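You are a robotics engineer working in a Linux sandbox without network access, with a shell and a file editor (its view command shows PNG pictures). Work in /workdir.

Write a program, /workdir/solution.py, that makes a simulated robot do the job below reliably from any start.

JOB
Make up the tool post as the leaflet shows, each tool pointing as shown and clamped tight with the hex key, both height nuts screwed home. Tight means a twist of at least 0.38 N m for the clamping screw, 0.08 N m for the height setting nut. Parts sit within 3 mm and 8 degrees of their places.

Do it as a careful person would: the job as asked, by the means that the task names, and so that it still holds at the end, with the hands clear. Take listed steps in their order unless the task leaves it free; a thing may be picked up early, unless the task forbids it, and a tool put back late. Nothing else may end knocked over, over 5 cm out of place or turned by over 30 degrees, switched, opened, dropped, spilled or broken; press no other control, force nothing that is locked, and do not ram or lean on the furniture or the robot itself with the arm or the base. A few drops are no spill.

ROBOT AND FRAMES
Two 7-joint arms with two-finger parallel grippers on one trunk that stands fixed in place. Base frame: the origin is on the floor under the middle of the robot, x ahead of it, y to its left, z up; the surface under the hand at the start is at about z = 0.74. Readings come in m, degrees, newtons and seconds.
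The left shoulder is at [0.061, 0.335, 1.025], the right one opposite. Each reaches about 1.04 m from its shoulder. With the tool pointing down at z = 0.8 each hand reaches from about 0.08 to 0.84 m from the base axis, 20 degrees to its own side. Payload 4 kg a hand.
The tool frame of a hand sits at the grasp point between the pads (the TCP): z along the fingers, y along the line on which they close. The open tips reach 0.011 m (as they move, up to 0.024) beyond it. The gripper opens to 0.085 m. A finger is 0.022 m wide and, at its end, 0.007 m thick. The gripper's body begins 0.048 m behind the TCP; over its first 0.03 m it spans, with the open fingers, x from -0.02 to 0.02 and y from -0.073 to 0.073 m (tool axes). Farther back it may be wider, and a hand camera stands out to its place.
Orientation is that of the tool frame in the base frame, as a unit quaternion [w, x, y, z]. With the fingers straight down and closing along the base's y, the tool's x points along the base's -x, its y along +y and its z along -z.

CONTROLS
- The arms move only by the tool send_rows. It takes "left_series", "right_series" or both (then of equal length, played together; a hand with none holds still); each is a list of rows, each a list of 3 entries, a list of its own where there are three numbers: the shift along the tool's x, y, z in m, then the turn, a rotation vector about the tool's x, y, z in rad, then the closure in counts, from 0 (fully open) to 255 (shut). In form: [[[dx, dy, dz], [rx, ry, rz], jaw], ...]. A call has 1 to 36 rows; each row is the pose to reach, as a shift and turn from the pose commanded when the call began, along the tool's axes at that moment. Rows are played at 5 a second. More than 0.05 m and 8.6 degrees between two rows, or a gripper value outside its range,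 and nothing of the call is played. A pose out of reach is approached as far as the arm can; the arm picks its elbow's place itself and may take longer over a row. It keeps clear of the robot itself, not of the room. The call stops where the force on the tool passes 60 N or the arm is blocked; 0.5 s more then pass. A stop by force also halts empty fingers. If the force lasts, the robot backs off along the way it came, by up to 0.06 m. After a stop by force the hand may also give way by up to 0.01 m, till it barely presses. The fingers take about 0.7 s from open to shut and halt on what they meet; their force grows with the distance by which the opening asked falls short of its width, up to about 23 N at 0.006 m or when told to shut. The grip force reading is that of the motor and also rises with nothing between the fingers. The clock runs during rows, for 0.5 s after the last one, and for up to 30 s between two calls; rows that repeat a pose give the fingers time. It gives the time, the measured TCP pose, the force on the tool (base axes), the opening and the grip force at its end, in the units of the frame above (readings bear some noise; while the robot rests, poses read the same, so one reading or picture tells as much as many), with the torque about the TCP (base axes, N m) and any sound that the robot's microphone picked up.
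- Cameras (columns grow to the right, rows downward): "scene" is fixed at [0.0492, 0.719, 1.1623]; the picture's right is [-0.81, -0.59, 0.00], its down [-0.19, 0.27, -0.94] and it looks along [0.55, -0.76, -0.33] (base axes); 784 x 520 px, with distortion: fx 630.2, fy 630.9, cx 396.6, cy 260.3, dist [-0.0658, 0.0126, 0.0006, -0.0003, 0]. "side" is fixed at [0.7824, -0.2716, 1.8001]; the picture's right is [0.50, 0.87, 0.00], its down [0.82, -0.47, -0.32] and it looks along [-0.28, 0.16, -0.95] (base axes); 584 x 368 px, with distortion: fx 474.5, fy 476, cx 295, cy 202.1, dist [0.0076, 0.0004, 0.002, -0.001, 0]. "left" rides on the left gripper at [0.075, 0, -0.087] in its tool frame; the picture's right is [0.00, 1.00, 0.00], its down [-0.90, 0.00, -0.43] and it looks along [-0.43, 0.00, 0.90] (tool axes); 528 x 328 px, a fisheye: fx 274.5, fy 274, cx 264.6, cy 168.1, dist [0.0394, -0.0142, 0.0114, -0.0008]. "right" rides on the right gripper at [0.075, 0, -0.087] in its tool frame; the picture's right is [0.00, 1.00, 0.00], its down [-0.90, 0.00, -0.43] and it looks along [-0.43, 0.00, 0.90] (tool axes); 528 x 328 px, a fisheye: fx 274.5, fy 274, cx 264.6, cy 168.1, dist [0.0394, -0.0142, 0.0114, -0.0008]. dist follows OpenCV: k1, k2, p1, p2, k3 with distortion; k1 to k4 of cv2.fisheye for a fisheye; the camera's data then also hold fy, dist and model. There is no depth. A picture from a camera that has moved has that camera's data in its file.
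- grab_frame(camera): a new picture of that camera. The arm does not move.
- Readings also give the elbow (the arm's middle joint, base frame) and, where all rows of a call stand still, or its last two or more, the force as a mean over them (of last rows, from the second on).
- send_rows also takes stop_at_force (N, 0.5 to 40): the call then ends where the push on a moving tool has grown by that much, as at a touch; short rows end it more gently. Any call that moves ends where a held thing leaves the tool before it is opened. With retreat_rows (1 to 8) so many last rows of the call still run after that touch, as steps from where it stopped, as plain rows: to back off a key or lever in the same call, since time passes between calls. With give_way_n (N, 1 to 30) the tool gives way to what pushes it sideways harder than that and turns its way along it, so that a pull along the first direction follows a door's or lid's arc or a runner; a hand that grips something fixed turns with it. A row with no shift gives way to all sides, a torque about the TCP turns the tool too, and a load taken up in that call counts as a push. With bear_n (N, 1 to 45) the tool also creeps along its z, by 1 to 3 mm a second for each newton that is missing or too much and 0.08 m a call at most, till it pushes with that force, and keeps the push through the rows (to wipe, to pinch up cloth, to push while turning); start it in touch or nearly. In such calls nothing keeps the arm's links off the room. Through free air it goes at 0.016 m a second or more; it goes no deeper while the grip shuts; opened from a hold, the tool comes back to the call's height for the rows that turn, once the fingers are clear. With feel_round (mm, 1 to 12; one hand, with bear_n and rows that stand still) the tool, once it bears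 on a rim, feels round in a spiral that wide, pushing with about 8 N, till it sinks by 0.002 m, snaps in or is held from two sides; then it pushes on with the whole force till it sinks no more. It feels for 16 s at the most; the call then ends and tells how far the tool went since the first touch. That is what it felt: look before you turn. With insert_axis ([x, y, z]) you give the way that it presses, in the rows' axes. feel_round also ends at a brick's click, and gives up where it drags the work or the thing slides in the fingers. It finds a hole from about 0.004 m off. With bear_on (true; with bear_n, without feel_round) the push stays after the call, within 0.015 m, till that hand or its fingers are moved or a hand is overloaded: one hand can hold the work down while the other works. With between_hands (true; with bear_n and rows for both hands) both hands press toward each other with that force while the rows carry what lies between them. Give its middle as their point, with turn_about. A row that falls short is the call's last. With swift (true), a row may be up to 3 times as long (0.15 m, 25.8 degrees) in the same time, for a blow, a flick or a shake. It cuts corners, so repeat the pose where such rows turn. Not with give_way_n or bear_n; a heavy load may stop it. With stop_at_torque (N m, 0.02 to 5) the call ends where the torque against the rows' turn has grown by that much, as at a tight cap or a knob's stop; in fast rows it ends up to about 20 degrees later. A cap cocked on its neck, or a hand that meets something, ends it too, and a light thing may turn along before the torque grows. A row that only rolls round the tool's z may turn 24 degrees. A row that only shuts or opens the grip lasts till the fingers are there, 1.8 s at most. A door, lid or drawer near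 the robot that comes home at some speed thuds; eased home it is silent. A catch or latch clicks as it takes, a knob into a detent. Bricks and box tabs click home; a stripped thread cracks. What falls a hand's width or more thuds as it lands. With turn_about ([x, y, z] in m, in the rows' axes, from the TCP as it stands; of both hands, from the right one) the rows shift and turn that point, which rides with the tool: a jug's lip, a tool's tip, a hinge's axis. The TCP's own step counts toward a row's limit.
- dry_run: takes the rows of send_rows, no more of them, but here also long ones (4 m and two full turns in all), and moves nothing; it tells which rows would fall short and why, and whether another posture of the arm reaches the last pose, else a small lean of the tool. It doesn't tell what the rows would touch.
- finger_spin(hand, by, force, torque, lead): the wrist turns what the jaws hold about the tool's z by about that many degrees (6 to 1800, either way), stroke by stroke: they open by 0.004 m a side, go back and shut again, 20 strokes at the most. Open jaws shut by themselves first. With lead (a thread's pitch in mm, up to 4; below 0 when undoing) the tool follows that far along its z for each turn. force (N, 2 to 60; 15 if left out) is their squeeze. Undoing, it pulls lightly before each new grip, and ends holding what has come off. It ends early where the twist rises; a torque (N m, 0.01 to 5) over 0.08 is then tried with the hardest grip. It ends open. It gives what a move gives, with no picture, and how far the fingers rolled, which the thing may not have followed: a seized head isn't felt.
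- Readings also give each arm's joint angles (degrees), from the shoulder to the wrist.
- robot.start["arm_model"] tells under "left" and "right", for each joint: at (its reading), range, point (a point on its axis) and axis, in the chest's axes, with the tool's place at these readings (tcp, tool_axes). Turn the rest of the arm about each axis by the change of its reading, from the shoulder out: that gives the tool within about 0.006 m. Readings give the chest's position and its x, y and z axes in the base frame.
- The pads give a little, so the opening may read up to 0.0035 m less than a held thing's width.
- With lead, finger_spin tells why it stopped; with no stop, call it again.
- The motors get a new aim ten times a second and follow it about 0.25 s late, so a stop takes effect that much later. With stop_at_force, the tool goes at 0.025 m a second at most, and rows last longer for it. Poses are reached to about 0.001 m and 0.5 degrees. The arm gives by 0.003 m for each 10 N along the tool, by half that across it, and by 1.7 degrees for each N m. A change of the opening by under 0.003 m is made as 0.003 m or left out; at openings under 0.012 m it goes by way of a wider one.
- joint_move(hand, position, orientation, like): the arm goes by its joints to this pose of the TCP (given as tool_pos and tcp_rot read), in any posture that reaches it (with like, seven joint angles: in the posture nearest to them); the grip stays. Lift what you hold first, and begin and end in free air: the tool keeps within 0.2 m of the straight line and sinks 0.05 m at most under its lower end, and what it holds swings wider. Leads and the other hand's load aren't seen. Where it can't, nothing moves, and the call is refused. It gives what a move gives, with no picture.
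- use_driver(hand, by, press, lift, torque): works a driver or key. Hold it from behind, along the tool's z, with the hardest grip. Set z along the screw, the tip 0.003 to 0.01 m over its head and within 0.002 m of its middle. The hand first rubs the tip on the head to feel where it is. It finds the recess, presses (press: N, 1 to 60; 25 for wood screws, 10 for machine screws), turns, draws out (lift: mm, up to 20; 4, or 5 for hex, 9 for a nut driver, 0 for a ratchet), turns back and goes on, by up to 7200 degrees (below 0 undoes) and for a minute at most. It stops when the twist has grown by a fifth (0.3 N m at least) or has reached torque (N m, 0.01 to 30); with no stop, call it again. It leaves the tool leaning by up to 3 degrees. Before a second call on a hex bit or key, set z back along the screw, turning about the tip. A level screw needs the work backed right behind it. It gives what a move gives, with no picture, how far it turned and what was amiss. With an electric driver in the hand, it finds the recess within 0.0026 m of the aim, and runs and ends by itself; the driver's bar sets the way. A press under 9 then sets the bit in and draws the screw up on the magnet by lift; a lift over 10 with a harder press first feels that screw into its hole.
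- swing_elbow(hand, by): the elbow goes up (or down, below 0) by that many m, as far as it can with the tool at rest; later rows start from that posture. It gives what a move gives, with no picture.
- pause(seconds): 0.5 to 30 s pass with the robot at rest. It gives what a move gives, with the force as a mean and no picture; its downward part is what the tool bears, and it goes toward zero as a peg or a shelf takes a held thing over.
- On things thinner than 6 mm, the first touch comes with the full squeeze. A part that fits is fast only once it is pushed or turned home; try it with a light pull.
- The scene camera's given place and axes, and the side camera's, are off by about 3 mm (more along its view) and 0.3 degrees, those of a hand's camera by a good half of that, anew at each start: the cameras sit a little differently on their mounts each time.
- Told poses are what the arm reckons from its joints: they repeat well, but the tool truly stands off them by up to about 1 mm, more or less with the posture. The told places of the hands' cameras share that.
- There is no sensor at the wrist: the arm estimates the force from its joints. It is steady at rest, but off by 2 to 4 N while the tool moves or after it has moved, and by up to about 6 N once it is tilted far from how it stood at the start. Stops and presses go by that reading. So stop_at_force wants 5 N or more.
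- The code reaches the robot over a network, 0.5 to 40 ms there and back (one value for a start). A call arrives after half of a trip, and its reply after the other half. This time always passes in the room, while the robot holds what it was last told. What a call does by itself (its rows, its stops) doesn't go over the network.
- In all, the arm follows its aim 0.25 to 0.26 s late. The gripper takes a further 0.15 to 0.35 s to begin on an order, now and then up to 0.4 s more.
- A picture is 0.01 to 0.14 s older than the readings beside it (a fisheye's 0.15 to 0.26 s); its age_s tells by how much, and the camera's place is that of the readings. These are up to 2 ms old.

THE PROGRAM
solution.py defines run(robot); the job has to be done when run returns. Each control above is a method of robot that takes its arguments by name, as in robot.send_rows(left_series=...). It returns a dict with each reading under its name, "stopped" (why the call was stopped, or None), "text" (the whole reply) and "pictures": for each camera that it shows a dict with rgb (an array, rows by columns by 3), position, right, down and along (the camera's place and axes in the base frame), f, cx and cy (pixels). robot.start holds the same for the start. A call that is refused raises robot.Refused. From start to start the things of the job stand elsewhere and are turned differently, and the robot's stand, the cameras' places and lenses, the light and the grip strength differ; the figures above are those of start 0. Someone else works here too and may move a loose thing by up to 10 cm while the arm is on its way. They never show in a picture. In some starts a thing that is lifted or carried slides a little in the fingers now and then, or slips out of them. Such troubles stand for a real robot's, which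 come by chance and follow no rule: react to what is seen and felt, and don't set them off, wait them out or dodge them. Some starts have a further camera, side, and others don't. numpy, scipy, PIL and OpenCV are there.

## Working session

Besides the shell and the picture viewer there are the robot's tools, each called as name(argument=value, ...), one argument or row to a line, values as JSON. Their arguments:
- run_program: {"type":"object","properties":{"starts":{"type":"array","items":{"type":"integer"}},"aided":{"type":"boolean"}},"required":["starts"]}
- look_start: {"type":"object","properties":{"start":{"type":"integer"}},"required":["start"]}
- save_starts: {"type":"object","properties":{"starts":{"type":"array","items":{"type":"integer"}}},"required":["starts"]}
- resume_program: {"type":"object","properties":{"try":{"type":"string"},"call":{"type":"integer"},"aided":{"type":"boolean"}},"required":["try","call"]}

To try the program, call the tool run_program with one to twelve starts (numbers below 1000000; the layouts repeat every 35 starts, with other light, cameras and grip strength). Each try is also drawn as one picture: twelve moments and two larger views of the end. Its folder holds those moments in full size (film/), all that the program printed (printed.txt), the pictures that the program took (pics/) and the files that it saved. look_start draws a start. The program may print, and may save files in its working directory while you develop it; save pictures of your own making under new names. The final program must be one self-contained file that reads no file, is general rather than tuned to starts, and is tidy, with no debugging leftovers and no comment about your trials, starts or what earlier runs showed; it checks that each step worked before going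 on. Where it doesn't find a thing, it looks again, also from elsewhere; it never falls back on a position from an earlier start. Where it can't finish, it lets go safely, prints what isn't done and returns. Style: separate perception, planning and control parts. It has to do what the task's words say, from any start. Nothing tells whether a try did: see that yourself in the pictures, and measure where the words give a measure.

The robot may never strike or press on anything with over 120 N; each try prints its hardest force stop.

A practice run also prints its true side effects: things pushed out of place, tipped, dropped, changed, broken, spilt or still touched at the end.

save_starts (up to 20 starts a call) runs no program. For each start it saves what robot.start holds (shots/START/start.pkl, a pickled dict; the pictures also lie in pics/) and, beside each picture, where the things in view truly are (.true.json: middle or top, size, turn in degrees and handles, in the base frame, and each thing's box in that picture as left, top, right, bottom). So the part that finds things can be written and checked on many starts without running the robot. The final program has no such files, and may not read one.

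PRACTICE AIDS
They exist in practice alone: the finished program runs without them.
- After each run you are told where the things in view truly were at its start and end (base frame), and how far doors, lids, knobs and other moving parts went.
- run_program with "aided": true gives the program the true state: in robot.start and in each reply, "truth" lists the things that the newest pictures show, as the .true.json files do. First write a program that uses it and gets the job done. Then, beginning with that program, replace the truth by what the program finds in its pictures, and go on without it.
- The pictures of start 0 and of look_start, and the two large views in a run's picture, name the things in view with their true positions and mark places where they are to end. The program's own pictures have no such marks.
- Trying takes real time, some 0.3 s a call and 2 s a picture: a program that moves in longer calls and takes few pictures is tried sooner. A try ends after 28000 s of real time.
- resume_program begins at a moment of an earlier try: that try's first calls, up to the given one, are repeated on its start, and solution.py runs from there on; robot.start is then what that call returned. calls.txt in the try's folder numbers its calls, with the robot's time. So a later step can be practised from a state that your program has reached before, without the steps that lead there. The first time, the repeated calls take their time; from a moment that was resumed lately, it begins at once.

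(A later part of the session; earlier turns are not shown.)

```bash
cd /workdir && cat src/40_reach.py src/42_terrain.py src/44_grasps.py src/46_plan.py
```

```text
# ======================================================================================================
# Planning
# ======================================================================================================

DOWN = np.diag([-1.0, 1.0, -1.0])
CAMERA = pose([0.075, 0, -0.087], frame([-0.43, 0, 0.903], [-0.903, 0, -0.43]))


class Reach:
    """What an arm can reach with its elbow up."""

    def __init__(self, model, chest):
        points, tool_z = np.array(model['point']), np.array(model['tool_axes'][2])
        self.shoulder = chest + points[1]
        self.upper, self.fore = np.linalg.norm(points[3] - points[1]), np.linalg.norm(points[5] - points[3])
        self.hand = np.linalg.norm(np.array(model['tcp']) - points[5])
        self.roll_sign = np.sign(np.dot(model['axis'][6], tool_z))

    def posture(self, poses):
        """Distance from shoulder to wrist, bend of the wrist and roll of the last joint, for poses of the tool."""
        T = np.asarray(poses)
        z = T[..., :3, 2]
        span = T[..., :3, 3] - self.hand * z - self.shoulder
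        length = np.linalg.norm(span, axis=-1, keepdims=True)
        along = span / length
        a = (self.upper ** 2 - self.fore ** 2 + length ** 2) / (2 * length)
        elbow = a * along + np.sqrt((self.upper ** 2 - a ** 2).clip(0)) * unit(Z - along * along[..., 2:])
        forearm = unit(span - elbow)
        hinge = np.cross(z, forearm)
        bend = np.degrees(np.arccos((forearm * z).sum(-1).clip(-1, 1)))
        roll = np.degrees(np.arctan2((hinge * T[..., :3, 0]).sum(-1), (hinge * T[..., :3, 1]).sum(-1)))
        return length[..., 0], bend, roll

    def slack(self, poses):
        """How much farther the arm could stretch."""
        return self.upper + self.fore - self.posture(poses)[0]

    def strain(self, poses, roll=None):
        """0 for an easy pose, growing towards the arm's limits, infinite beyond them."""
        length, bend, own_roll = self.posture(poses)
        roll = own_roll if roll is None else roll
        slack = self.upper + self.fore - length
        nearness = np.array([(0.06 - slack) / 0.052, (0.45 - length) / 0.13, (bend - 95) / 17, (45 - bend) / 27,
                             (abs(roll) - 110) / 58]).clip(0)
        return np.where(nearness.max(0) > 1, np.inf, (nearness ** 2).sum(0))

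    def line(self, start, goal, roll, step=0.045, turn=8.0):
        """Poses on a straight way, rolling the way round that the last joint (now at `roll`) allows."""
        leans = [swing(-Z, T[:3, 2]) for T in (start, goal)]
        yaws = [heading(-(spin(-lean) @ T[:3, 0])) for lean, T in zip(leans, (start, goal))]
        short = wrap(yaws[1] - yaws[0])
        best = None
        for by in (short, short - math.copysign(360, short)):
            sweep = abs(by) + math.degrees(np.linalg.norm(leans[1] - leans[0]))
            n = max(1, math.ceil(np.linalg.norm(goal[:3, 3] - start[:3, 3]) / step), math.ceil(sweep / turn))
            poses = [pose(start[:3, 3] + t * (goal - start)[:3, 3],
                          spin(leans[0] + t * (leans[1] - leans[0])) @ rot(Z, yaws[0] + t * by) @ DOWN)
                     for t in np.arange(n + 1) / n]
            rolls = np.unwrap(np.r_[roll, self.posture(poses)[2]], period=360)[1:]
            if best is None or abs(rolls[-1]) < abs(best[1][-1]):
                best = poses[1:], rolls[1:]
            if abs(rolls[-1]) < 180:
                break
        return best


def camera_pose(target, azimuth, dip, distance):
    """Tool pose whose camera looks at the target, facing that azimuth and dipped so far below the level."""
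    along = rot(Z, azimuth) @ rot(Y, dip)
    return pose(np.asarray(target) - distance * along[:, 0], frame(along[:, 0], along[:, 2])) @ inverse(CAMERA)




SLACK = 0.007    # by how much the fingers open beyond a part's width, at the least


@functools.cache
def hand_points(width):
    """Points on the fingers and on the rest of the hand, in the tool frame, at an opening in whole millimetres."""
    shape = hand_shape(width)
    fingers = np.vstack([np.vstack([s.skin(0.0025), s.edges(0.001)[0]]) for s in shape.solids[:4]])
    return fingers, shape.skin[shape.skin[:, 2] < (tip_reach(width) - 33) * MM]


class Terrain:
    """How high things stand over each spot of the bench, plain and widened by some margins."""

    ORIGIN, SIZE, MARGINS = np.array([0.15, -0.75]), (1000, 1500), (1, 3, 6, 12)

    def __init__(self, bodies, bench):
        self.bench = bench
        self.top = np.full(self.SIZE, bench, np.float32)
        for body in bodies:
            for solid in body.shape.solids:
                self._raise(solid, body.T)
        self.wide = {m: cv2.dilate(self.top, cv2.getStructuringElement(cv2.MORPH_ELLIPSE, (2 * m + 1,) * 2))
                     for m in self.MARGINS}

    def _raise(self, solid, T):
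        cells = (apply(T, solid.corners)[:, :2] - self.ORIGIN) / MM
        (x0, y0), (x1, y1) = np.clip([cells.min(0), cells.max(0) + 2], 0, self.SIZE).astype(int)
        planes = solid.planes @ inverse(T)
        slope = np.where(abs(planes[:, 2]) < 1e-4, 1e-4, planes[:, 2])
        spots = np.stack(np.meshgrid(np.arange(x0, x1), np.arange(y0, y1), indexing='ij'), -1) * MM + self.ORIGIN
        heights = -(spots @ planes[:, :2].T + planes[:, 3]) / slope
        top, bottom = heights[..., slope > 0].min(-1), heights[..., slope < 0].max(-1)
        self.top[x0:x1, y0:y1] = np.maximum(self.top[x0:x1, y0:y1], np.where(top > bottom, top, 0))

    def gap(self, points, margin):
        """How far the lowest of the points is above the things within so many millimetres of it."""
        i, j = np.round((points[..., :2] - self.ORIGIN) / MM).astype(int).reshape(-1, 2).T
        return (points[..., 2].ravel() - self.wide[margin].take(i * self.SIZE[1] + j, mode='clip')).min()

    def crowding(self, T, *widths):
        """0 if the hand stands free at these openings, more as things come near, infinite if it would touch them."""
        fingers, hand = (apply(T, np.vstack(p)) for p in zip(*[hand_points(round(w / MM)) for w in widths]))
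        if self.gap(fingers, 1) < 0.0006 or self.gap(hand, 3) < 0.003:
            return np.inf
        return (2.0 * (self.gap(fingers, 3) < 0.0006) + 0.5 * (self.gap(fingers, 6) < 0.0006)
                + 2.0 * (self.gap(hand, 6) < 0.005) + 0.5 * (self.gap(hand, 12) < 0.01))

    def free_spots(self, low, high, radius, count):
        """Level spots well apart, on the bench or on a board, with at least so much room about them."""
        (x0, y0), (x1, y1) = np.clip((np.array([low[:2], high[:2]]) - self.ORIGIN) / MM, 0, self.SIZE).astype(int)
        top, spots = self.top[x0:x1, y0:y1], []
        room = np.max([cv2.distanceTransform(np.pad(abs(top - self.bench - floor * MM) < MM, 1).astype(np.uint8),
                                             cv2.DIST_L2, 5)[1:-1, 1:-1] for floor in (0, BOARD_TOP)], 0) * MM
        while len(spots) < count and room.max() > radius:
            i, j = np.unravel_index(room.argmax(), room.shape)
            spots.append(np.r_[self.ORIGIN + np.array([x0 + i, y0 + j]) * MM, top[i, j]])
            cv2.circle(room, (int(j), int(i)), 90, 0, -1)
        return spots


def load_of(arm):
    """Points on the hand and on what it holds, in the tool frame."""
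    return np.vstack([thin(np.vstack(hand_points(round(arm.width / MM))), 0.008),
                      apply(arm.grip, arm.held.shape.skin) if arm.held else np.zeros((0, 3))])


def plan_route(arm, goal, terrain):
    """Legs that take the hand and its load up, over and down to the goal; None if there is no such way."""
    load = load_of(arm)
    far = np.linalg.norm((goal - arm.T)[:2, 3]) > 0.06 or np.abs(goal - arm.T)[:3, :3].max() > 0.5
    home = pose([0.42, arm.sign * 0.24, 1.0], rot(Z, arm.sign * 150) @ DOWN)

    def above(T, lowest):
        T = shifted(T, max(0.0, lowest - apply(T, load)[:, 2].min()) * Z)
        for _ in range(8):
            if arm.reach.slack(T) < 0.009:
                T = shifted(T, 0.003 * unit((arm.reach.shoulder - T[:3, 3]) * [1, 1, 0]))
        return T

    for detour, height in itertools.product((False, True), (0.08, 0.11, 0.14, 0.18) if far else (0, 0.04, 0.08, 0.11, 0.14)):
        stops = [above(arm.T, terrain.bench + height), *[home] * detour, above(goal, terrain.bench + height)]
        roll, clear = arm.roll, True
        for a, b in zip(stops, stops[1:]):
            poses, rolls = arm.reach.line(a, b, roll, 0.015, 8)
            roll = rolls[-1]
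            clear = (clear and arm.reach.slack(poses).min() > 0.004 and arm.reach.posture(poses)[1].max() < 117
                     and terrain.gap(np.array([apply(T, load) for T in [a, *poses]]), 12) > 0.012)
        if clear:
            return [*stops, goal]
    return None


class Grasp:
    """A way to hold a part: the tool's pose in the part's frame, the opening, and how poor a hold it is.

    The point of the part lies `aside` from the middle of the pads and `depth` behind their tips. A grasp that can bring
    the part to its place has a `lead`: the shift from that place at which the fingers must let go.
    """

    def __init__(self, point, closing, approach, width, aside, depth, cost, lead):
        R = frame(approach, closing)
        self.point, self.width, self.cost = np.array(point) * MM, width * MM, cost
        self.T = pose(self.point - MM * (aside * R[:, 0] + (tip_reach(width) - depth) * R[:, 2]), R)
        self.lead = None if lead is None else pose(np.array(lead) * MM)


def pinches(point, closing, approach, width, pads, cost=0.0, lead=None):
    """Grasps at one point, with the hand either way round. Each of the pads is (pitch, aside, depth)."""
    return [Grasp(point, sign * closing, rot(closing, pitch) @ approach, width, sign * aside, depth,
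                  cost + (pitch / 70) ** 2 + 0.4 * max(0.0, 5.5 - depth), lead)
            for pitch, aside, depth in pads for sign in BOTH]


def either_way(*pads):
    return [(sign * pitch, sign * aside, depth) for pitch, aside, depth in pads for sign in BOTH]


GRASPS = {
    PLUNGERS: [*pinches((-5, 0, 8), Y, -Z, 15.8, [(0, -6, 6.3)], lead=(-12, 0, 0)),
               *pinches((0, 0, 11), Y, -Z, 15.8, [(0, 0, 8), (20, 0, 5.5), (35, 3, 5.5)]),
               *pinches((3, 0, 11), Y, -Z, 15.8, [(45, 0, 4)]),
               *pinches((5, 0, 8), Y, -X, 15.8, [(0, 0, 8)]),
               *pinches((0, 0, 11), X, -Z, 19.8, [(0, 0, 8), (25, 0, 5)])],
    SPINDLES: [*pinches((0, 0, 41), Y, -Z, 13.9, [(0, 0, 6), (20, -3, 6)], lead=(0, 0, 2)),
               *pinches((0, 0, 38.5), Y, -Z, 13.9, [(67, -6.5, 5), (82, -6, 8)], lead=(0, 0, 4)),
               *pinches((0, 0, 30), Y, -Z, 21.4, [(37, 4, 6), (52, 4, 6)], 2.0, lead=(0, 0, 4)),
               *pinches((0, 0, 14), Y, Z, 13.9, [(0, 0, 6), (-50, -3, 4), (-98, 0, 6)], 1.0),
               *pinches((0, 0, 22), Z, -X, 43.3, [(0, 0, 7)], 1.5)],
    HOLDERS: [*[grasp for yaw, cost in ((0, 0.0), (45, 0.7), (90, 0.7), (135, 0.7)) for grasp in pinches(
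                  (STUD_X, 0, 49), level(yaw), -Z, 7.3, [(0, 0, 6.5), *either_way((18, 0, 6))], cost, lead=(0, 0, 8))],
              *[grasp for s in BOTH for grasp in (
                  *pinches((0, s * 27, 26), X, -Z, 35, [(0, 0, 14), (-s * 45, 0, 12)], 2.0),
                  *pinches((0, s * 30, 19), X, -s * Y, 35, [(0, 0, 14)], 2.0),
                  *[g for t in BOTH for g in pinches((t * 7, s * 27, 19), Z, -t * X, 37.5, [(0, 0, 12), (s * t * 45, 0, 12)], 2.0)])]],
    TOOLS: [*pinches((38, 0, 7), Y, -Z, 11.8, [(0, 0, 5.5), (-15, 2, 3.7)], lead=(15, 0, 1.3)),
            *pinches((44, 0, 7), Y, -Z, 11.8, [(15, 2, 3.5)], lead=(8, 0, 1.3)),
            *pinches((-48, 0, 7), Y, -Z, 11.8, [(0, 0, 5.5)], 0.3, lead=(-22, 0, 1.1)),
            *pinches((-48, 0, 7), Y, -Z, 11.8, [(-15, -2, 3.5)], 0.3, lead=(-17, 0, 1.1)),
            *[grasp for roll in (0, 90, 180, 270) for x in (-35, -3, 28) for grasp in pinches(
                np.array([x, 0, 6]) + rot(X, roll) @ Z, rot(X, roll) @ Y, rot(X, roll) @ -Z, 11.9,
                [(0, 0, 5.5), *either_way((25, 7, 4.2))], abs(x) / 60)]],
    SCREWS: [*pinches((0, 0, 26), Y, -Z, 13, [(0, 0, 5)], lead=(0, 0, 0)),
             *pinches((0, 0, 24), Y, -Z, 13, [(37, 7, 3.9), (52, 6, 3.6), (67, 3, 3.7), (82, -1, 5.5)], lead=(0, 0, 1)),
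             *pinches((0, 0, 8), Y, Z, 7.5, [(0, 0, 5), (-50, -8, 2.5)], 1.0),
             *pinches((0, 0, 14), Z, -X, 28, [(0, 0, 4)], 1.5)],
    NUTS: [*pinches((0, 0, 26), Y, -Z, 21.8, [(0, 0, 7)], lead=(0, 0, 0)),
           *pinches((0, 0, 25), Y, -Z, 21.8, [(20, 2, 6), (38, 4, 7), (53, 4, 7), (68, 3, 7), (98, 0, 8)]),
           *pinches((0, 0, 2), Y, Z, 29.5, [(0, 0, 8), (-40, -3, 7)], 1.0),
           *pinches((0, 0, 15.5), Z, -X, 31, [(0, 0, 8)], 1.5)],
    KEYS: [Grasp((0, 0, 91.7), -Y, X, 6, 0, 15, 0.0, (0, 0, 0)),
           *[grasp for s in BOTH for z, cost in ((32, 0.0), (18, 0.7)) for grasp in (
               *pinches((0, 0, z), X, s * Y, 6.9, [(0, 0, 6), *either_way((25, 3, 5))], cost),
               *pinches((0, 0, z), X, s * Y, 6.9, [(0, 0, 2)], cost))]]}

# The ways in which a part may be put down between two grasps.
RESTS = {PLUNGERS: [np.eye(3)], SPINDLES: [np.eye(3), rot(Y, -82)], TOOLS: [np.eye(3)], SCREWS: [rot(Y, -82)],
         HOLDERS: [np.eye(3), rot(X, 90), rot(X, -90)], NUTS: [np.eye(3), rot(Y, -98)], KEYS: []}

# The free room that each needs about its middle for that.
FOOTPRINTS = {PLUNGERS: 0.025, SPINDLES: 0.032, TOOLS: 0.058, SCREWS: 0.03, HOLDERS: 0.052, NUTS: 0.03, KEYS: 0.06}


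def labellings(kind, T):
    """The poses that stand for the same lie of a part; those of a turned part start with its y axis level."""
    if kind.tints is not SILVER:
        return T @ np.array(kind.twins)
    if kind.round or abs(T[2, 2]) < 0.8:
        T = T @ pose(rotation=rot(Z, heading(T[2, :3])))
    return T @ np.array([pose(rotation=rot(Z, a)) for a in range(0, 360, 30 if kind.round else 60)])


@functools.cache
def hands_apart(first, second):
    """Whether two hands can hold a part at once in these grasps, and each can come and go."""
    points = thin(np.vstack(hand_points(round(first.width / MM) + 14)), 0.006)
    shape = hand_shape(round(second.width / MM) + 14)
    return all(shape.depth(apply(pose(b * Z) @ inverse(second.T) @ first.T @ pose(-a * Z), points)).min() > 0.006
               for a, b in ((0, 0), (0.03, 0), (0, 0.03), (0.06, 0), (0, 0.06)))


def meeting(giver, first, taker, second, bench):
    """The cost of a hand-over, and the pose in the air at which the part goes most easily from one grasp to the other."""
    if not hands_apart(first, second):
        return np.inf, None
    across = giver.sign * (second.T - first.T)[:3, 2]
    middle = (first.T + second.T)[:3, 3] / 2
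    angles = np.array(list(itertools.product(range(0, 360, 15), (0, -20, 20), (0, -25, 25))))
    rotations = Rotation.from_euler('yxz', angles, degrees=True).as_matrix() @ frame(Y, X) @ frame(across, [3, 5, 7]).T
    poses = np.array([pose([x, 0, bench + 0.24] - R @ middle, R) for x in (0.4, 0.5) for R in rotations])
    costs = np.tile((angles[:, 1:] ** 2).sum(1) / 2000, 2)
    for arm, grasp in ((giver, first), (taker, second)):
        tools = poses @ grasp.T
        costs = costs + arm.reach.strain(tools) + arm.reach.strain(tools @ pose(-0.06 * Z))
        costs[(tools[:, 2, 2] > 0.05) | (arm.sign * tools[:, 1, 2] > -0.3)] = np.inf
    return costs.min(), poses[costs.argmin()]


class Goal:
    """Poses at any of which a part is wanted, the grasps that may bring it there, with their leads, and maybe the arm."""

    def __init__(self, places, leads, arm=None):
        self.places, self.leads, self.arm = places, leads, arm


def fitting_leads(kind):
    return {grasp: grasp.lead for grasp in GRASPS[kind] if grasp.lead is not None}


def resting_leads(kind):
    return dict.fromkeys(GRASPS[kind], np.eye(4))


def resting_places(kind, spots):
    return [shifted(resting(kind.shape, rot(Z, yaw) @ rotation, 0), spot)
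            for spot in spots for rotation in RESTS[kind] for yaw in range(0, 360, 30)]


Step = collections.namedtuple('Step', 'action arm grasp T')


class Planner:
    """The cheapest chain of picking, putting down and handing over that takes a part to its goal.

    The graph's nodes are holds (an arm and a grasp) and stands (the part's pose now, its places, and free spots). Its
    edges start with hopeful costs, and are checked for room only once a shortest path runs over them.
    """

    PUT, PASS = 5.0, 6.0

    def __init__(self, arms, terrain, part, goal, spots):
        self.terrain, self.kind, self.goal, self.failures = terrain, part.kind, goal, part.failures
        self.holds = [(arm, grasp) for arm in arms for grasp in GRASPS[part.kind]]
        self.stands = [part.T, *goal.places, *resting_places(part.kind, spots)]
        self.first_spot = 1 + len(goal.places)
        self.twins = np.array([labellings(part.kind, T) for T in self.stands])
        self.twins[1:self.first_spot] = np.array(goal.places)[:, None]
        self.strains = np.array([self._strains(arm, grasp) for arm, grasp in self.holds])
        holder = next((arm for arm in arms if arm.held is part), None)
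        self.source = self.holds.index((holder, holder.grasp)) if holder else len(self.holds)
        self.checked = {}

    def _tools(self, grasp, stand):
        lead = self.goal.leads.get(grasp, np.eye(4)) if 0 < stand < self.first_spot else np.eye(4)
        return self.twins[stand] @ lead @ grasp.T

    def _strains(self, arm, grasp):
        tools = self.twins @ grasp.T
        tools[1:self.first_spot] = [self._tools(grasp, stand) for stand in range(1, self.first_spot)]
        possible = (tools[..., 2, 2] < -0.1) & (abs(tools[..., 2, 1]) < 0.55)
        possible[1:self.first_spot, 1:] = False
        possible[1:self.first_spot] &= grasp in self.goal.leads and self.goal.arm in (None, arm)
        possible[self.first_spot:] &= tools[self.first_spot:, :, 2, 2] < -0.45
        strains = np.full(possible.shape, np.inf)
        strains[possible] = arm.reach.strain(tools[possible]) + 2 * abs(tools[possible][:, 2, 1])
        return strains

    def _check_stand(self, hold, stand):
        grasp, tools, best = self.holds[hold][1], self._tools(self.holds[hold][1], stand), (np.inf, None)
        for twin in np.argsort(self.strains[hold, stand]):
            if self.strains[hold, stand, twin] < best[0]:
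                cost = self.strains[hold, stand, twin] + self.terrain.crowding(tools[twin], grasp.width, grasp.width + SLACK)
                best = min(best, (cost, self.twins[stand, twin]), key=lambda item: item[0])
        return best

    def _may_pass(self, first, second):
        return (first[0] is not second[0] and np.linalg.norm(first[1].point - second[1].point) > 0.04
                and first[1].T[:3, 2] @ second[1].T[:3, 2] < 0.6 and self.kind in (TOOLS, KEYS))

    def solve(self):
        """The cost and the steps; an infinite cost and no steps if there is no way."""
        n, m = len(self.holds), len(self.stands)
        tolls, extras = np.full((2, n + m, n + m), np.inf)
        tolls[n:, :n] = [0.01 + grasp.cost + 3 * self.failures[grasp] for _, grasp in self.holds]
        tolls[n + 1:n + self.first_spot] = np.inf
        tolls[:n, n + 1:] = np.where(np.arange(1, m) < self.first_spot, 0.01, self.PUT)
        tolls[:n, :n] = [[self.PASS + b[1].cost if self._may_pass(a, b) else np.inf for b in self.holds] for a in self.holds]
        extras[:n, n:], extras[n:, :n], extras[:n, :n] = self.strains.min(2), self.strains.min(2).T, 0
        for hold, stand in np.argwhere(np.isfinite(extras[:n, n:n + self.first_spot])):
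            self._check(hold, n + stand, extras)
        for _ in range(1500):
            costs, before = csgraph.dijkstra(csgraph.csgraph_from_dense(tolls + extras, null_value=np.inf),
                                             indices=self.source, return_predecessors=True)
            path = [n + 1 + costs[n + 1:n + self.first_spot].argmin()]
            if np.isinf(costs[path[0]]):
                break
            while path[0] != self.source:
                path.insert(0, before[path[0]])
            edges = list(zip(path, path[1:]))
            if not sum(self._check(*sorted(edge), extras) for edge in edges):
                return costs[path[-1]], [self._step(*edge) for edge in edges]
        return np.inf, []

    def _check(self, hold, other, extras):
        """Find the true cost of an edge; tells whether that was still to do."""
        if (hold, other) in self.checked:
            return False
        n = len(self.holds)
        cost, self.checked[hold, other] = (self._check_stand(hold, other - n) if other >= n else
                                           meeting(*self.holds[hold], *self.holds[other], self.terrain.bench))
        extras[hold, other] = extras[other, hold] = cost
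        return True

    def _step(self, source, target):
        n = len(self.holds)
        action = 'pick' if source >= n else 'pass' if target < n else 'place' if target < n + self.first_spot else 'put'
        return Step(action, *self.holds[target if target < n else source], self.checked[tuple(sorted((source, target)))])
```

```bash
cd /workdir && cat src/60_arm.py src/70_crew.py src/72_handling.py
```

```text
# ======================================================================================================
# Control
# ======================================================================================================

SHUT = 255


class Trouble(Exception):
    """A step did not go as planned; it may be tried again after a new look."""


class Missing(Trouble):
    """A part is not where it was last seen, or has left the fingers."""

    def __init__(self, part):
        super().__init__(f'a {part.kind.name} is not where it should be')
        self.part = part


def jaw_for(width):
    return int(np.clip(round((0.0853 - width) / 0.000335), 0, SHUT))


class Arm:
    """One arm with its gripper and camera. Every move starts from the measured pose."""

    def __init__(self, robot, side, readings):
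        self.robot, self.side, self.readings = robot, side, readings
        self.sign = 1 if side == 'left' else -1
        self.reach = Reach(robot.start['arm_model'][side], np.array(robot.start['chest position']))
        self.mount = np.eye(4)
        self.jaw = jaw_for(self.width)
        self.held = None          # the part in the fingers
        self.grasp = None         # the way it is held
        self.grip = None          # its pose in the tool frame
        self.first_grip = None    # that pose as the fingers shut, or after the last slide

    def reading(self, name):
        return self.readings[f'{self.side}_{name}']

    @property
    def T(self):
        w, x, y, z = self.reading('tcp_rot')
        return pose(self.reading('tool_pos'), Rotation.from_quat([x, y, z, w]).as_matrix())

    @property
    def width(self):
        return self.reading('width')

    @property
    def force(self):
        return np.array(self.reading('force'))

    @property
    def roll(self):
        return self.reach.roll_sign * self.reading('joint angles')[6]

    def distance(self, T):
        return np.linalg.norm((self.T - T)[:3, 3])

    def carrying(self, T):
        """The pose of the tool that puts the held part at T."""
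        return T @ inverse(self.grip)

    def call(self, control, **arguments):
        try:
            reply = getattr(self.robot, control)(**arguments)
        except self.robot.Refused as refusal:
            raise Trouble(f'{control} was refused: {refusal}') from None
        self.readings.update(reply)
        if self.held:
            self.held.T = self.T @ self.grip
            if self.width < 0.4 * self.grasp.width or 'left the tool' in (reply['stopped'] or ''):
                part, self.held = self.held, None
                raise Missing(part)
        return reply

    def rows(self, poses):
        back = inverse(self.T)
        return [[(back @ T)[:3, 3].tolist(), rotvec((back @ T)[:3, :3]).tolist(), self.jaw] for T in poses]

    def play(self, poses, **options):
        """Run through the poses; tells why the arm was stopped, if it was."""
        for first in range(0, len(poses), 36):
            if first and self.distance(poses[first - 1]) > 0.004:
                return 'the arm fell short'
            stopped = self.call('send_rows', **{f'{self.side}_series': self.rows(poses[first:first + 36])}, **options)['stopped']
            if stopped:
                return stopped
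        return None

    def glide(self, goal, step=0.045, turn=7.5, rest=0, **options):
        return self.play(self.reach.line(self.T, goal, self.roll, step, turn)[0] + [goal] * rest, **options)

    def move(self, shift, step=0.01, **options):
        return self.glide(shifted(self.T, shift), step, **options)

    def push(self, goal, force, step=0.004):
        """Move on to a pose until something firm resists; gives the distance that is left."""
        left = np.inf
        for _ in range(4):
            stopped = self.glide(goal, step, 2, stop_at_force=force)
            before, left = left, self.distance(goal)
            if not stopped or left > before - MM:
                break
        return left

    def travel(self, goal, terrain):
        """Go to a pose by a free way, and come to rest there."""
        route = plan_route(self, goal, terrain)
        if route is None:
            raise Trouble('there is no free way for the hand')
        for stop in route:
            if (np.abs(stop - self.T).max() > 0.002 or stop is goal) and self.glide(stop, rest=2 * (stop is goal)):
                raise Trouble('the hand met something on its way')
        if self.distance(goal) > 0.004 or np.abs(self.T - goal)[:3, :3].max() > 0.04:
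            raise Trouble('the hand did not get to its place')

    def set_jaw(self, jaw):
        self.jaw = jaw
        self.call('send_rows', **{f'{self.side}_series': [[[0, 0, 0], [0, 0, 0], jaw]]})

    def take(self, part, grasp):
        """Shut the fingers on a part; tells whether they have met something of its width."""
        self.set_jaw(SHUT)
        if -0.0035 < self.width - grasp.width < 0.0028:
            self.held, self.grasp = part, grasp
            self.grip = self.first_grip = inverse(self.T) @ part.T
        return self.held is part

    def release(self, slack=SLACK):
        self.held = None
        self.set_jaw(jaw_for(self.width + slack))

    def twirl(self, degrees, **options):
        """Turn what is between the fingers, stroke by stroke; tells why that stopped, if it did."""
        self.held = None
        stopped = self.call('finger_spin', hand=self.side, by=degrees, **options)['stopped']
        self.jaw = jaw_for(self.width)
        return stopped

    def view(self, picture):
        view = View(picture, self.mount, [Body(finger_screen(round(self.width / MM)), self.T)])
        view.arm = self
        return view

    def look(self):
        return self.view(self.robot.grab_frame(camera=self.side)['pictures'][self.side])


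SEEN = 0.42    # a picture shows at least this share of the edges of a thing that is there


class Scout:
    """Both arms and what they know: moving about freely, and looking for things."""

    def __init__(self, robot):
        readings = dict(robot.start)
        self.robot, self.arms = robot, [Arm(robot, side, readings) for side in ('left', 'right')]
        self.world, self.searches = World(BENCH), 0

    def other(self, arm):
        return self.arms[arm is self.arms[0]]

    def arm_near(self, point):
        return self.arms[bool(point[1] < 0)]

    def terrain(self, but=()):
        return Terrain(self.world.obstacles([*but, *(arm.held for arm in self.arms)]), BENCH)

    def park(self, arm):
        stand = pose([0.33, arm.sign * 0.45, 1.03], rot(Z, arm.sign * 130) @ DOWN)
        if np.abs(arm.T - stand).max() > 0.02:
            arm.travel(stand, self.terrain())

    def go(self, arm, goal):
        """Bring one hand to a pose, with the other out of its way."""
        self.park(self.other(arm))
        arm.travel(goal, self.terrain())

    def view_from(self, arm, choices):
        """A picture from the easiest of some poses, given with their costs; None if none is within reach."""
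        terrain, load = self.terrain(), load_of(arm)
        costs = arm.reach.strain([T for T, _ in choices]) + [cost for _, cost in choices]
        for k in np.argsort(costs)[:np.isfinite(costs).sum()]:
            T = choices[k][0]
            if terrain.gap(apply(T, load), 12) > 0.015 and plan_route(arm, T, terrain):
                self.go(arm, T)
                return arm.look()
        return None

    def close_views(self, arm, target, count, distance=0.17, facing=None):
        """Pictures of one spot from places well apart; with `facing`, from that side of it."""
        poses = [(camera_pose(target, azimuth, dip, distance + more), abs(dip - 68) / 60 + 25 * more)
                 for azimuth in range(0, 360, 20) for dip in (45, 55, 65, 75, 90, 105, 120) for more in (0, 0.025, 0.06)]
        if facing is not None:
            poses = [(T, cost + 6 * max(0.0, 0.6 + (T @ CAMERA)[:3, 2] @ facing)) for T, cost in poses]
        views = []
        for _ in range(count):
            turns = abs(arm.reach.posture([T for T, _ in poses])[2] - arm.roll) / 400
            repeats = [sum(3 * max(0, 1 - np.linalg.norm((T @ CAMERA)[:3, 3] - view.eye) / 0.09) for view in views)
                       for T, _ in poses]
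            view = self.view_from(arm, [(T, cost + turn + repeat) for (T, cost), turn, repeat in zip(poses, turns, repeats)])
            views += [view] if view else []
        return views

    def overhead_views(self, arm, spots, height):
        views = [self.view_from(arm, [(camera_pose([x, y, BENCH], azimuth, dip, height), abs(dip - 90) / 30 + (azimuth != 180))
                                      for azimuth in (180, 90, 270, 0) for dip in (60, 75, 90, 100, 110, 120)])
                 for x, y in spots]
        return [view for view in views if view]

    def sweep(self, arm, middle, height=0.28):
        """Pictures from above of the arm's half of the bench."""
        ys = [middle[1] + arm.sign * (0.065 + 0.13 * k) for k in range(4)]
        return self.overhead_views(arm, [(middle[0] - 0.15 + 0.03 * (-1) ** k, y) for k, y in enumerate(ys[::-1])]
                                   + [(middle[0] + 0.05 - 0.03 * (-1) ** k, y) for k, y in enumerate(ys)], height)

    def survey(self):
        """Find the block, the cameras' true seats, the fixtures and the loose parts."""
        world = self.world = World(BENCH)
        pictures = [View(picture) for picture in self.robot.start['pictures'].values()]
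        middle = spot_block(pictures, BENCH)
        if middle is None:
            middle = spot_block([view for arm in self.arms for view in self.overhead_views(
                arm, [(x, arm.sign * 0.1) for x in (0.5, 0.62)], 0.42)], BENCH)
        if middle is None:
            raise Trouble('the block is not to be seen')
        middle += 0.012 * X
        world.block, world.leaflet = Body(BLOCK, pose(middle)), Body(LEAFLET, pose(middle + 0.1 * X))
        views, rounds = [], []
        for arm in self.arms:
            arm.mount = np.eye(4)
            views += self.sweep(arm, middle)
            rounds.append([self.view_from(arm, [
                (camera_pose(middle + 0.06 * Z, azimuth + aside, dip, 0.2), abs(aside) / 100 + abs(dip - 70) / 100)
                for dip in (65, 75, 85, 95, 105) for aside in (0, -20, 20)]) for azimuth in (70, 140, 220, 290)])
        if not world.find_block(views, middle):
            raise Trouble('the block is not to be seen')
        for arm, round_ in zip(self.arms, rounds):
            own = [view for view in views if view.arm is arm]
            arm.mount = calibrate(world.block, [view for view in round_ if view] + best_views(own, world.block, 2))
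            for view in own:
                view.T = view.told @ arm.mount
        world.home = world.block.T
        world.find_fixtures(views)
        world.parts = world.find_parts(world.lacking(), views, *world.bounds())
        note('survey', {k.name: n for k, n in world.lacking().items() if n}, len(world.fixtures), world.block.T[:3, 3] / MM)

    def loose(self):
        return [part for part in self.world.parts if not part.seat and all(arm.held is not part for arm in self.arms)]

    def look_over(self, views, low, high):
        """Between two corners, forget the loose parts that the views do not show, and look for all that are lacking."""
        world = self.world
        for part in self.loose():
            others = world.bodies([part])
            if between(part.middle, low, high) and agreement(part, best_views(views, part, 4, others), others)[0] < 0.33:
                note('gone', part.kind.name, part.middle / MM)
                world.parts.remove(part)
        found = world.find_parts(world.lacking(), views, low, high)
        world.parts += found
        note('found', [(p.kind.name, p.middle / MM, round(p.match, 2)) for p in found], {k.name: n for k, n in world.lacking().items() if n})

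    def search_near(self, point, radius):
        arm = self.arm_near(point)
        spots = [(point + radius / 2 * level(a))[:2] for a in (45, 135, 225, 315)]
        views = self.overhead_views(arm, spots, 0.16 + radius / 2)
        views += self.close_views(arm, np.r_[point[:2], BENCH], 2, 0.16 + radius / 2)
        self.look_over(views, point - radius, point + radius)

    def search_all(self):
        """Look over the whole bench again, each time from other places."""
        self.searches += 1
        middle = self.world.home[:3, 3] + 0.04 * level(137 * self.searches)
        self.look_over([view for arm in self.arms for view in self.sweep(arm, middle, 0.23)], *self.world.bounds())

    def inspect(self, arm, part):
        views = self.close_views(arm, part.middle, 2)
        before = part.middle    # dev
        refine(part, views, self.world.bodies([part]), BENCH)
        note('inspect', part.kind.name, (part.middle - before) / MM, part.match, view=views[0], bodies=[part])
        if part.match < SEEN:
            raise Missing(part)
        part.views = views

    def sight(self, view):
        """Take the block's place afresh from a picture by the hand that is to work on it."""
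        before = self.world.block.T    # dev
        found = self.world.track_block(view)
        note('block', (self.world.block.T - before)[:3, 3] / MM, self.world.block.match, view=view, bodies=[self.world.block, *self.world.parts])
        if not found:
            self.find_block_again(self.world.block.T[:3, 3])
            raise Trouble('the block was not where it had been')

    def find_block_again(self, point):
        arm = self.arm_near(point)
        views = self.overhead_views(arm, [(point + [x, y, 0])[:2] for x in (-0.09, 0) for y in (-0.06, 0.06)], 0.3)
        point = spot_block(views, BENCH)
        if point is None or not self.world.find_block(views, point):
            raise Trouble('the block is not to be seen')


class Porter(Scout):
    """Fetching parts: picking, putting down, and handing over."""

    def gauge(self, arm, view=None):
        """Measure how the part sits in the fingers, and notice if it has slid."""
        part, view = arm.held, view or arm.look()
        others = self.world.bodies([part])
        best = gauge_grip(part, arm.T, arm.grasp, arm.first_grip, view, others)
        if best.match < 0.6:
            slid = max((gauge_grip(part, arm.T, arm.grasp, grip, view, others, play=4)
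                        for grip in slid_grips(arm.T, arm.grasp, arm.first_grip)), key=lambda fit: fit.match)
            note('slid?', best.match, slid.match)
            if slid.match > best.match + 0.12:
                best, arm.first_grip = slid, inverse(arm.T) @ slid.T
        change = inverse(arm.T) @ best.T @ inverse(arm.grip)    # dev
        note('gauge', (apply(change, apply(arm.grip, part.shape.middle)) - apply(arm.grip, part.shape.middle)) / MM, np.degrees(rotvec(change[:3, :3])), best.match, view=view, bodies=[best])
        part.T, part.match, arm.grip = best.T, best.match, inverse(arm.T) @ best.T

    def pick(self, arm, part, grasp):
        terrain, goal = self.terrain([part]), part.T @ grasp.T
        slack = min((0.016, 0.011, SLACK), key=lambda s: terrain.crowding(goal, grasp.width, grasp.width + s))
        up = unit(Z - goal[2, 1] * goal[:3, 1])
        arm.jaw = jaw_for(grasp.width + slack)
        part.failures[grasp] += 1
        self.go(arm, shifted(goal, 0.035 * up))
        view, others = arm.look(), self.world.bodies([part])
        views, part.views = [view, *part.views], []
        refine(part, views, others, BENCH)
        refit(part, [view], (0.6, 0.6, 0.1), (0.1, 0.1, 1), others, (4, 2.5, 1.5), slack=0.05)
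        note('hover', (part.T @ grasp.T - goal)[:3, 3] / MM, part.match, view=view, bodies=[part])
        if part.match < 0.85 * SEEN:
            raise Missing(part)
        if arm.push(part.T @ grasp.T, 12, step=0.02) > 0.002 or not arm.take(part, grasp):
            arm.set_jaw(jaw_for(grasp.width + slack))
            arm.move(0.04 * up)
            raise Trouble(f'the fingers did not get hold of the {part.kind.name}')
        note('took', arm.width / MM, grasp.width / MM, arm.reading('grasp_force'))
        arm.play([shifted(arm.T, z * MM * Z) for z in (2, 5, 9, 13, 17, 22, 28, 38, 50, 50, 50)])
        self.gauge(arm)
        part.failures[grasp] -= 1

    def put_down(self, arm, T):
        self.go(arm, arm.carrying(shifted(T, 0.025 * Z)))
        self.gauge(arm)
        arm.glide(arm.carrying(shifted(T, 0.006 * Z)), step=0.01)
        arm.push(arm.carrying(shifted(T, -0.5 * MM * Z)), 6, step=0.002)
        arm.held.T = T
        arm.release()
        arm.play([shifted(arm.T, z * MM * Z) for z in (4, 10, 20, 40)])

    def hand_over(self, taker, grasp, T):
        giver = self.other(taker)
        part = giver.held
        self.go(giver, giver.carrying(T))
        self.gauge(giver)
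        hand, goal = Body(hand_shape(round(giver.width / MM)), giver.T), part.T @ grasp.T
        aside = unit(np.cross(np.cross(goal[:3, 2], giver.T[:3, 2]), goal[:3, 2]))
        taker.jaw = jaw_for(grasp.width + 0.014)
        taker.travel(shifted(goal @ pose(-0.06 * Z), 0.045 * aside), self.terrain())
        views = [taker.look()]
        refit(part, views, 1.5, 1.5, [hand], (7, 5, 3, 1.5))
        taker.glide(part.T @ grasp.T @ pose(-0.045 * Z), step=0.02, rest=2)
        views.append(taker.look())
        refit(part, views, 1.5, 1.5, [hand], (4, 2.5, 1.5), slack=0.2)
        note('meet', (part.T @ grasp.T - goal)[:3, 3] / MM, part.match, view=views[0], bodies=[part, hand])
        if part.match < SEEN or taker.push(part.T @ grasp.T, 12, step=0.02) > 0.002 or not taker.take(part, grasp):
            taker.set_jaw(jaw_for(grasp.width + 0.014))
            taker.glide(taker.T @ pose(-0.07 * Z), step=0.02)
            raise Trouble(f'the {part.kind.name} could not be handed over')
        note('took', taker.width / MM, grasp.width / MM, taker.force, giver.force)
        giver.release(0.014)
        giver.glide(giver.T @ pose(-0.07 * Z), step=0.02)
        self.gauge(taker)

    def free_spots(self, part, keep_clear=()):
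        world = self.world
        terrain = Terrain([*world.obstacles([part]), *keep_clear], BENCH)
        middle = world.home[:3, 3]
        return terrain.free_spots([world.front, middle[1] - 0.48], middle + [0.1, 0.48, 0], FOOTPRINTS[part.kind], 10)

    def spare(self, kind, point):
        """The part of a kind that is in a hand, or else the loose one nearest to a point."""
        for _ in range(2):
            parts = [part for part in self.world.parts if part.kind is kind and not part.seat]
            if parts:
                return min(parts, key=lambda part: np.linalg.norm(part.middle - point) + (part in self.loose()))
            self.search_all()
        raise Trouble(f'no {kind.name} is to be seen')

    def bring(self, part, goal):
        """Get a part into a grasp that can take it to its goal; gives that last step."""
        for _ in range(10):
            cost, steps = Planner(self.arms, self.terrain([part]), part, goal, self.free_spots(part)).solve()
            note('plan', part.kind.name, cost, steps=steps)
            if not steps:
                raise Trouble(f'there is no way to take hold of the {part.kind.name}')
            action, arm, grasp, T = steps[0]
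            if action == 'place':
                return steps[0]
            if action == 'pass':
                self.hand_over(arm, grasp, T)
            elif action == 'put':
                self.put_down(arm, T)
            elif part.views:
                part.T = T
                self.pick(arm, part, grasp)
            else:
                self.inspect(arm, part)
        raise Trouble(f'the {part.kind.name} did not get into the right grasp')

    def lay_aside(self, part, keep_clear=()):
        places = resting_places(part.kind, self.free_spots(part, keep_clear))
        step = self.bring(part, Goal(places, resting_leads(part.kind)))
        self.put_down(step.arm, step.T)

    def upright(self, arm, tips, width, yaws=range(0, 360, 15), but=()):
        """The easiest pose that has the fingers straight down with their tips at a point."""
        poses = [pose(tips + tip_reach(width / MM) * MM * Z, rot(Z, yaw) @ DOWN) for yaw in yaws]
        terrain = self.terrain(but)
        costs = arm.reach.strain(poses) + abs(arm.reach.posture(poses)[2] - arm.roll) / 400
        return poses[np.argmin(costs + [min(terrain.crowding(T, width), 9) for T in poses])]

    def feel_height(self, arm, top, force=8):
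        """Press the shut fingers on a spot; tells by how much it stands higher than it should."""
        goal = self.upright(arm, top + 0.014 * Z, 0)
        self.go(arm, goal)
        arm.set_jaw(SHUT)
        arm.push(shifted(goal, -0.019 * Z), force, step=0.003)
        error = arm.T[2, 3] - goal[2, 3] + 0.014
        note('height', error / MM, arm.force)
        arm.glide(goal, step=0.01)
        return error
```

```bash
cd /workdir && cat src/80_fitting.py
```

```text
# ======================================================================================================
# The job
# ======================================================================================================

class Seat:
    """The place of a part in the block's frame, as the leaflet shows it; a turn by `period` degrees leaves it the same."""

    def __init__(self, kind, side, position, yaw=0, period=360):
        self.kind, self.side = kind, side
        self.poses = [pose(np.array(position) * MM, rot(Z, yaw + more)) for more in range(0, 360, period)]
        self.T = self.poses[0]
        row = '' if kind is not SCREWS else 'far ' if position[0] > 0 else 'near '
        self.name = f'the {row}{"left" if side > 0 else "right"} {kind.name}'


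SEATS = [*[Seat(PLUNGERS, side, (0, side * 41, 46), -90 * side) for side in BOTH],
         *[Seat(SPINDLES, side, (0, side * 21, 48), 30, 60) for side in BOTH],
         *[Seat(HOLDERS, side, (0, side * 60, 30.3), 90 * side) for side in BOTH],
         *[Seat(TOOLS, side, (side * 8, side * 67.3, 39), 90 - 90 * side) for side in BOTH],
         *[Seat(SCREWS, side, (x, side * 68.5, 52), 0, 30) for side in BOTH for x in (26, -26)],
         *[Seat(NUTS, side, (0, side * 56, 76.5), 0, 30) for side in BOTH]]
SCREW_SEATS = [seat for seat in SEATS if seat.kind is SCREWS]

SCREW_SINK, NUT_SINK, THREAD = 0.0075, 0.0073, 1.25    # how far each runs down its thread; the pitch in millimetres


class Fitter(Porter):
    """Putting each kind of part in its seat."""

    def place(self, seat):
        return self.world.block.T @ seat.T

    def fetch(self, seat, leads=None, height=0.0):
        """Get hold of a part for a seat; gives the arm, and the pose in the block's frame that the part is to take."""
        part = self.spare(seat.kind, self.place(seat)[:3, 3] + seat.side * 0.2 * Y)
        block = self.world.block.T
        step = self.bring(part, Goal([shifted(block @ T, height * Z) for T in seat.poses], leads or fitting_leads(seat.kind)))
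        return step.arm, shifted(inverse(block) @ step.T, -height * Z)

    def line_up(self, arm, T):
        """Bring the held part to a pose in the block's frame, and take a last look at both."""
        self.go(arm, arm.carrying(self.world.block.T @ T))
        view = arm.look()
        self.sight(view)
        self.gauge(arm, view)

    def insert(self, arm, T, out, mouth, depth, spiral, play=0.0015):
        """Slide the held part towards the pose T, against the direction `out` (both in the block's frame).

        It meets its hole at the distance `mouth` from there, and has to get to the distance `depth`.
        """
        self.line_up(arm, shifted(T, (mouth + 0.009) * out))
        place, out = self.world.block.T @ T, self.world.block.T[:3, :3] @ out
        start = arm.carrying(shifted(place, (mouth + 0.003) * out))
        arm.glide(start, step=0.005, rest=2)

        def short():
            return (arm.held.T - place)[:3, 3] @ out - depth

        arm.move(-short() * out, step=0.003, stop_at_force=7)
        note('insert', (inverse(self.world.block.T) @ arm.held.T)[:3, 3] / MM, short() / MM)
        for _ in range(2):
            if short() > play:
                arm.play([arm.T] * 10, bear_n=8, feel_round=spiral, insert_axis=(-out @ arm.T[:3, :3]).tolist())
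                note('felt', (inverse(self.world.block.T) @ arm.held.T)[:3, 3] / MM, short() / MM)
            if short() > play:
                arm.push(shifted(arm.T, -short() * out), 10)
        if short() > play:
            arm.move((mouth + 0.009 - depth - short()) * out, step=0.004)
            raise Trouble(f'the {arm.held.kind.name} did not go in')

    def let_go(self, arm, seat, T, slack=SLACK):
        part = arm.held
        arm.release(slack)
        part.seat, part.T = seat, self.world.block.T @ T
        return part

    def examine(self, arm, part, shift_mm, facing=None):
        """Look at a fitted part; gives the view, and the part's shift from its seat in the block's frame."""
        views = self.close_views(arm, part.middle, 1, 0.16, facing)
        if not views:
            raise Trouble(f'the {part.kind.name} cannot be looked at')
        self.sight(views[0])
        refit(part, views, shift_mm, 1, self.world.bodies([part]), (6, 4, 2.5, 1.5), slack=0.1)
        error = (inverse(self.world.block.T) @ part.T - part.seat.T)[:3, 3]
        note('examine', error / MM, part.match, view=views[0], bodies=[part, *self.world.bodies([part])])
        return views[0], error

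    def fitted(self, seat):
        return next((part for part in self.world.parts if part.seat is seat), None)

    def fit_plunger(self, seat):
        out = seat.side * Y
        if not self.fitted(seat):
            arm, T = self.fetch(seat)
            self.insert(arm, T, out, 0.02, 0.012, 3, play=0.002)
            self.let_go(arm, seat, T)
            arm.move(self.world.block.T[:3, :3] @ out * 0.022)
        self.press_flush(self.fitted(seat))

    def press_flush(self, plunger):
        """Push a plunger home with the side of the shut fingers, and see that it fills its hole."""
        block, side = self.world.block.T, plunger.seat.side
        out, face = side * block[:3, 1], apply(block, np.array([0, side * 50.9, 48]) * MM)
        arm = self.arm_near(face)
        goal = self.upright(arm, face + 0.032 * out, 0, [heading(out), heading(-out)])
        self.go(arm, goal)
        arm.set_jaw(SHUT)
        proud = arm.push(shifted(goal, -0.023 * out), 8) - 0.002
        note('flush', proud / MM, arm.force)
        arm.glide(goal, step=0.01)
        plunger.T = self.place(plunger.seat)
        view, _ = self.examine(arm, plunger, 0.3, out)
        warmth = view.sample(view.tint, view.project(apply(plunger.T, PLUNGER_FACE))[None])[0, :, 1].mean()
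        note('warmth', warmth)
        if warmth < 0.25:
            raise Missing(plunger)
        if proud > 0.0015:
            raise Trouble('the plunger stands proud')

    def fit_spindle(self, seat):
        if not self.fitted(seat):
            arm, T = self.fetch(seat)
            self.insert(arm, T, Z, 0.0276, arm.grasp.lead[2, 3], 3, play=0.002)
            on_flats = arm.width < 0.0145
            self.let_go(arm, seat, T)
            arm.move(0.03 * Z)
        else:
            arm, on_flats = self.arm_near(self.place(seat)[:3, 3]), False
        spindle = self.fitted(seat)
        self.examine(arm, spindle, 1)
        if spindle.match < 0.3:
            raise Missing(spindle)
        if not on_flats:
            self.square_up(spindle)

    def square_up(self, spindle):
        """Feel for the flats of a spindle's head, and turn them as the leaflet shows."""
        place = self.place(spindle.seat)
        arm = self.arm_near(place[:3, 3])
        arm.jaw = jaw_for(0.021)
        square = self.upright(arm, apply(place, 0.037 * Z), 0.021, [heading(place[:3, 0]) + a for a in range(0, 360, 60)], [spindle])
        self.go(arm, shifted(square, 0.02 * Z))
        arm.push(square, 10)
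        for turn in (0, 16, -16, 30, 8, -8, 23, -23):
            arm.glide(turned(square, rot(Z, turn), square[:3, 3]))
            arm.set_jaw(SHUT)
            on_flats = 0.012 < arm.width < 0.0146
            note('square', turn, arm.width / MM)
            if on_flats:
                arm.glide(square, turn=4, rest=2)
            arm.set_jaw(jaw_for(0.021))
            if on_flats:
                break
        arm.move(0.02 * Z)
        if not on_flats:
            raise Trouble('the spindle could not be turned square')

    def fit_holder(self, seat):
        if not self.fitted(seat):
            arm, T = self.fetch(seat)
            self.insert(arm, T, Z, 0.0457, 0.006, 3, play=0.003)
            self.let_go(arm, seat, T, 0.01)
            arm.move(0.02 * Z)
        stud = apply(self.place(seat), np.array([STUD_X, 0, 55]) * MM)
        height = self.feel_height(self.arm_near(stud), stud, 12)
        if height < -0.003:
            raise Missing(self.fitted(seat))
        if height > 0.002:
            raise Trouble('the holder has not slid home')

    def fit_tool(self, seat):
        if not self.fitted(seat):
            self.slot_tool(seat)
        tool = self.fitted(seat)
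        arm = self.arm_near(tool.middle)
        for _ in range(3):
            self.nudge_tool(arm, tool)
            _, error = self.examine(arm, tool, (3, 1.5, 0.3), -self.world.block.T[:3, 0])
            if tool.match < 0.3:
                raise Missing(tool)
            if np.linalg.norm(error) < 0.002:
                return
        raise Trouble('the tool does not lie in its place')

    def slot_tool(self, seat):
        """Swing a tool sideways into its slot, held by the end that faces the robot; that end goes in first."""
        end = -seat.side
        arm, T = self.fetch(seat, {g: lead for g, lead in fitting_leads(TOOLS).items() if g.point[0] * end > 0})
        lead = arm.grasp.lead
        pivot = (0.042 * end - 0.008 - lead[0, 3]) * X

        def aside(out, yaw, rise=0.0):
            return T @ shifted(lead @ turned(np.eye(4), rot(Z, -end * yaw), pivot), [0, out, rise])

        self.line_up(arm, aside(0.022, 8))
        block, width = self.world.block.T, arm.width
        for rise in (0, MM, -MM):
            way = [arm.carrying(block @ aside(out * MM, yaw, rise)) for out, yaw in ((17.5, 8), (8, 8), (0, 0))]
            arm.glide(way[0], step=0.005, rest=2)
            left = arm.push(way[1], 7) < 0.002 and arm.push(way[2], 7)
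            note('slot', rise, left, (inverse(block) @ arm.held.T)[:3, 3] / MM, arm.width / MM, arm.force)
            if left is not False and left < 0.0016 and arm.width < width + 0.0005:
                self.let_go(arm, seat, T @ pose(lead[0, 3] * X))
                arm.move(0.035 * Z)
                return
            arm.glide(way[0], step=0.005)
        arm.glide(arm.carrying(block @ aside(0.022, 8)))
        raise Trouble('the tool did not go into its slot')

    def nudge_tool(self, arm, tool):
        """Push a tool along its slot, away from the robot, until it sticks out as far as it should."""
        block, seat = self.world.block.T, tool.seat
        near_end = np.array([-46 if seat.side > 0 else -60.5, seat.side * 70.5, 44]) * MM
        behind = max(0.0, (seat.T - inverse(block) @ tool.T)[0, 3])
        edge = pose(near_end, rot(Y, -10) @ DOWN) @ pose(np.array([11, 0, -tip_reach(0)]) * MM)
        poses = [block @ edge, block @ edge @ pose(np.array([-22, 0, 0]) * MM, rot(Z, 180))]
        goal, back = min(poses, key=arm.reach.strain), -(behind + 0.006) * block[:3, 0]
        arm.jaw = SHUT
        self.go(arm, shifted(goal, back + 0.02 * Z))
        arm.push(shifted(goal, back), 10, step=0.01)
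        arm.push(goal, 10)
        arm.move(-0.006 * block[:3, 0] + 0.003 * Z)
        arm.move(0.02 * Z)
        tool.T = self.place(seat)

    def fit_screw(self, seat):
        height = None
        if not self.fitted(seat):
            arm, T = self.fetch(seat, height=SCREW_SINK + MM)
            self.insert(arm, T, Z, 0.0157, SCREW_SINK - MM, 2.5, play=0.003)
            self.let_go(arm, seat, T)
            height = SCREW_SINK
        self.run_down(self.fitted(seat), height, 0.0045, lead=1.0)

    def fit_nut(self, seat):
        height = None
        if not self.fitted(seat):
            arm, T = self.fetch(seat, height=NUT_SINK)
            self.start_nut(arm, T)
            self.let_go(arm, seat, T)
            height = NUT_SINK - MM
        self.run_down(self.fitted(seat), height, 0.007, lead=THREAD, torque=0.17)

    def start_nut(self, arm, T):
        """Set the held nut on its stud and turn it until the thread holds against a light pull."""
        self.line_up(arm, shifted(T, 0.02 * Z))
        place = self.world.block.T @ T
        for _ in range(3):
            goal = arm.carrying(shifted(place, (NUT_SINK + 0.005) * Z))
            arm.glide(goal, step=0.005)
            arm.play([turned(goal, rot(Z, turn), place[:3, 3]) for turn in np.linspace(0, arm.roll + 150, 36)[1:]])
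            arm.move(-0.007 * Z, step=0.002, stop_at_force=6)
            start = arm.T
            arm.play([shifted(turned(start, rot(Z, -8 * k), place[:3, 3]), 1.3 * MM * max(0.0, 1 - k / 18) * level(50 * k))
                      for k in range(1, 37)], bear_n=5)
            seated, before = arm.T, arm.force
            arm.move(0.004 * Z, step=0.001, stop_at_force=7)
            rise = arm.T[2, 3] - seated[2, 3]
            note('nut', (inverse(self.world.block.T) @ seated @ arm.grip)[:3, 3] / MM, rise / MM, before, arm.force)
            if rise < 0.003:
                return
            arm.move(0.012 * Z)
            self.gauge(arm)
        raise Trouble('the nut did not catch its thread')

    def run_down(self, part, height, depth, **options):
        """Spin a screw or a nut down with the finger tips, `depth` below its top, until it bears.

        `height` is how far it has to go, if that is known.
        """
        width, length = GRASPS[part.kind][0].width + SLACK, part.shape.corners[:, 2].max()
        for _ in range(4):
            top, stopped = apply(self.place(part.seat), length * Z), None
            arm = self.arm_near(top)
            if height is not None:
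                grip = self.upright(arm, top + (height - depth) * Z, width, but=[part])
                there = [a for a in self.arms if angle(a.T[:3, 2], -Z) < 5 and a.distance(grip) < 0.004]
                if there:
                    arm = there[0]
                else:
                    self.go(arm, shifted(grip, 0.02 * Z))
                    arm.set_jaw(jaw_for(width))
                    self.sight(arm.look())
                    top, before = apply(self.place(part.seat), length * Z), top
                    arm.push(shifted(grip, top - before), 8)
                stopped = arm.twirl(1500, **options) or arm.twirl(1400, **options)
                arm.move(0.02 * Z)
            height = self.feel_height(arm, top)
            if height < -0.003:
                raise Missing(part)
            if stopped and height < 0.0015:
                return
        raise Trouble(f'the {part.kind.name} did not run down its thread')
```

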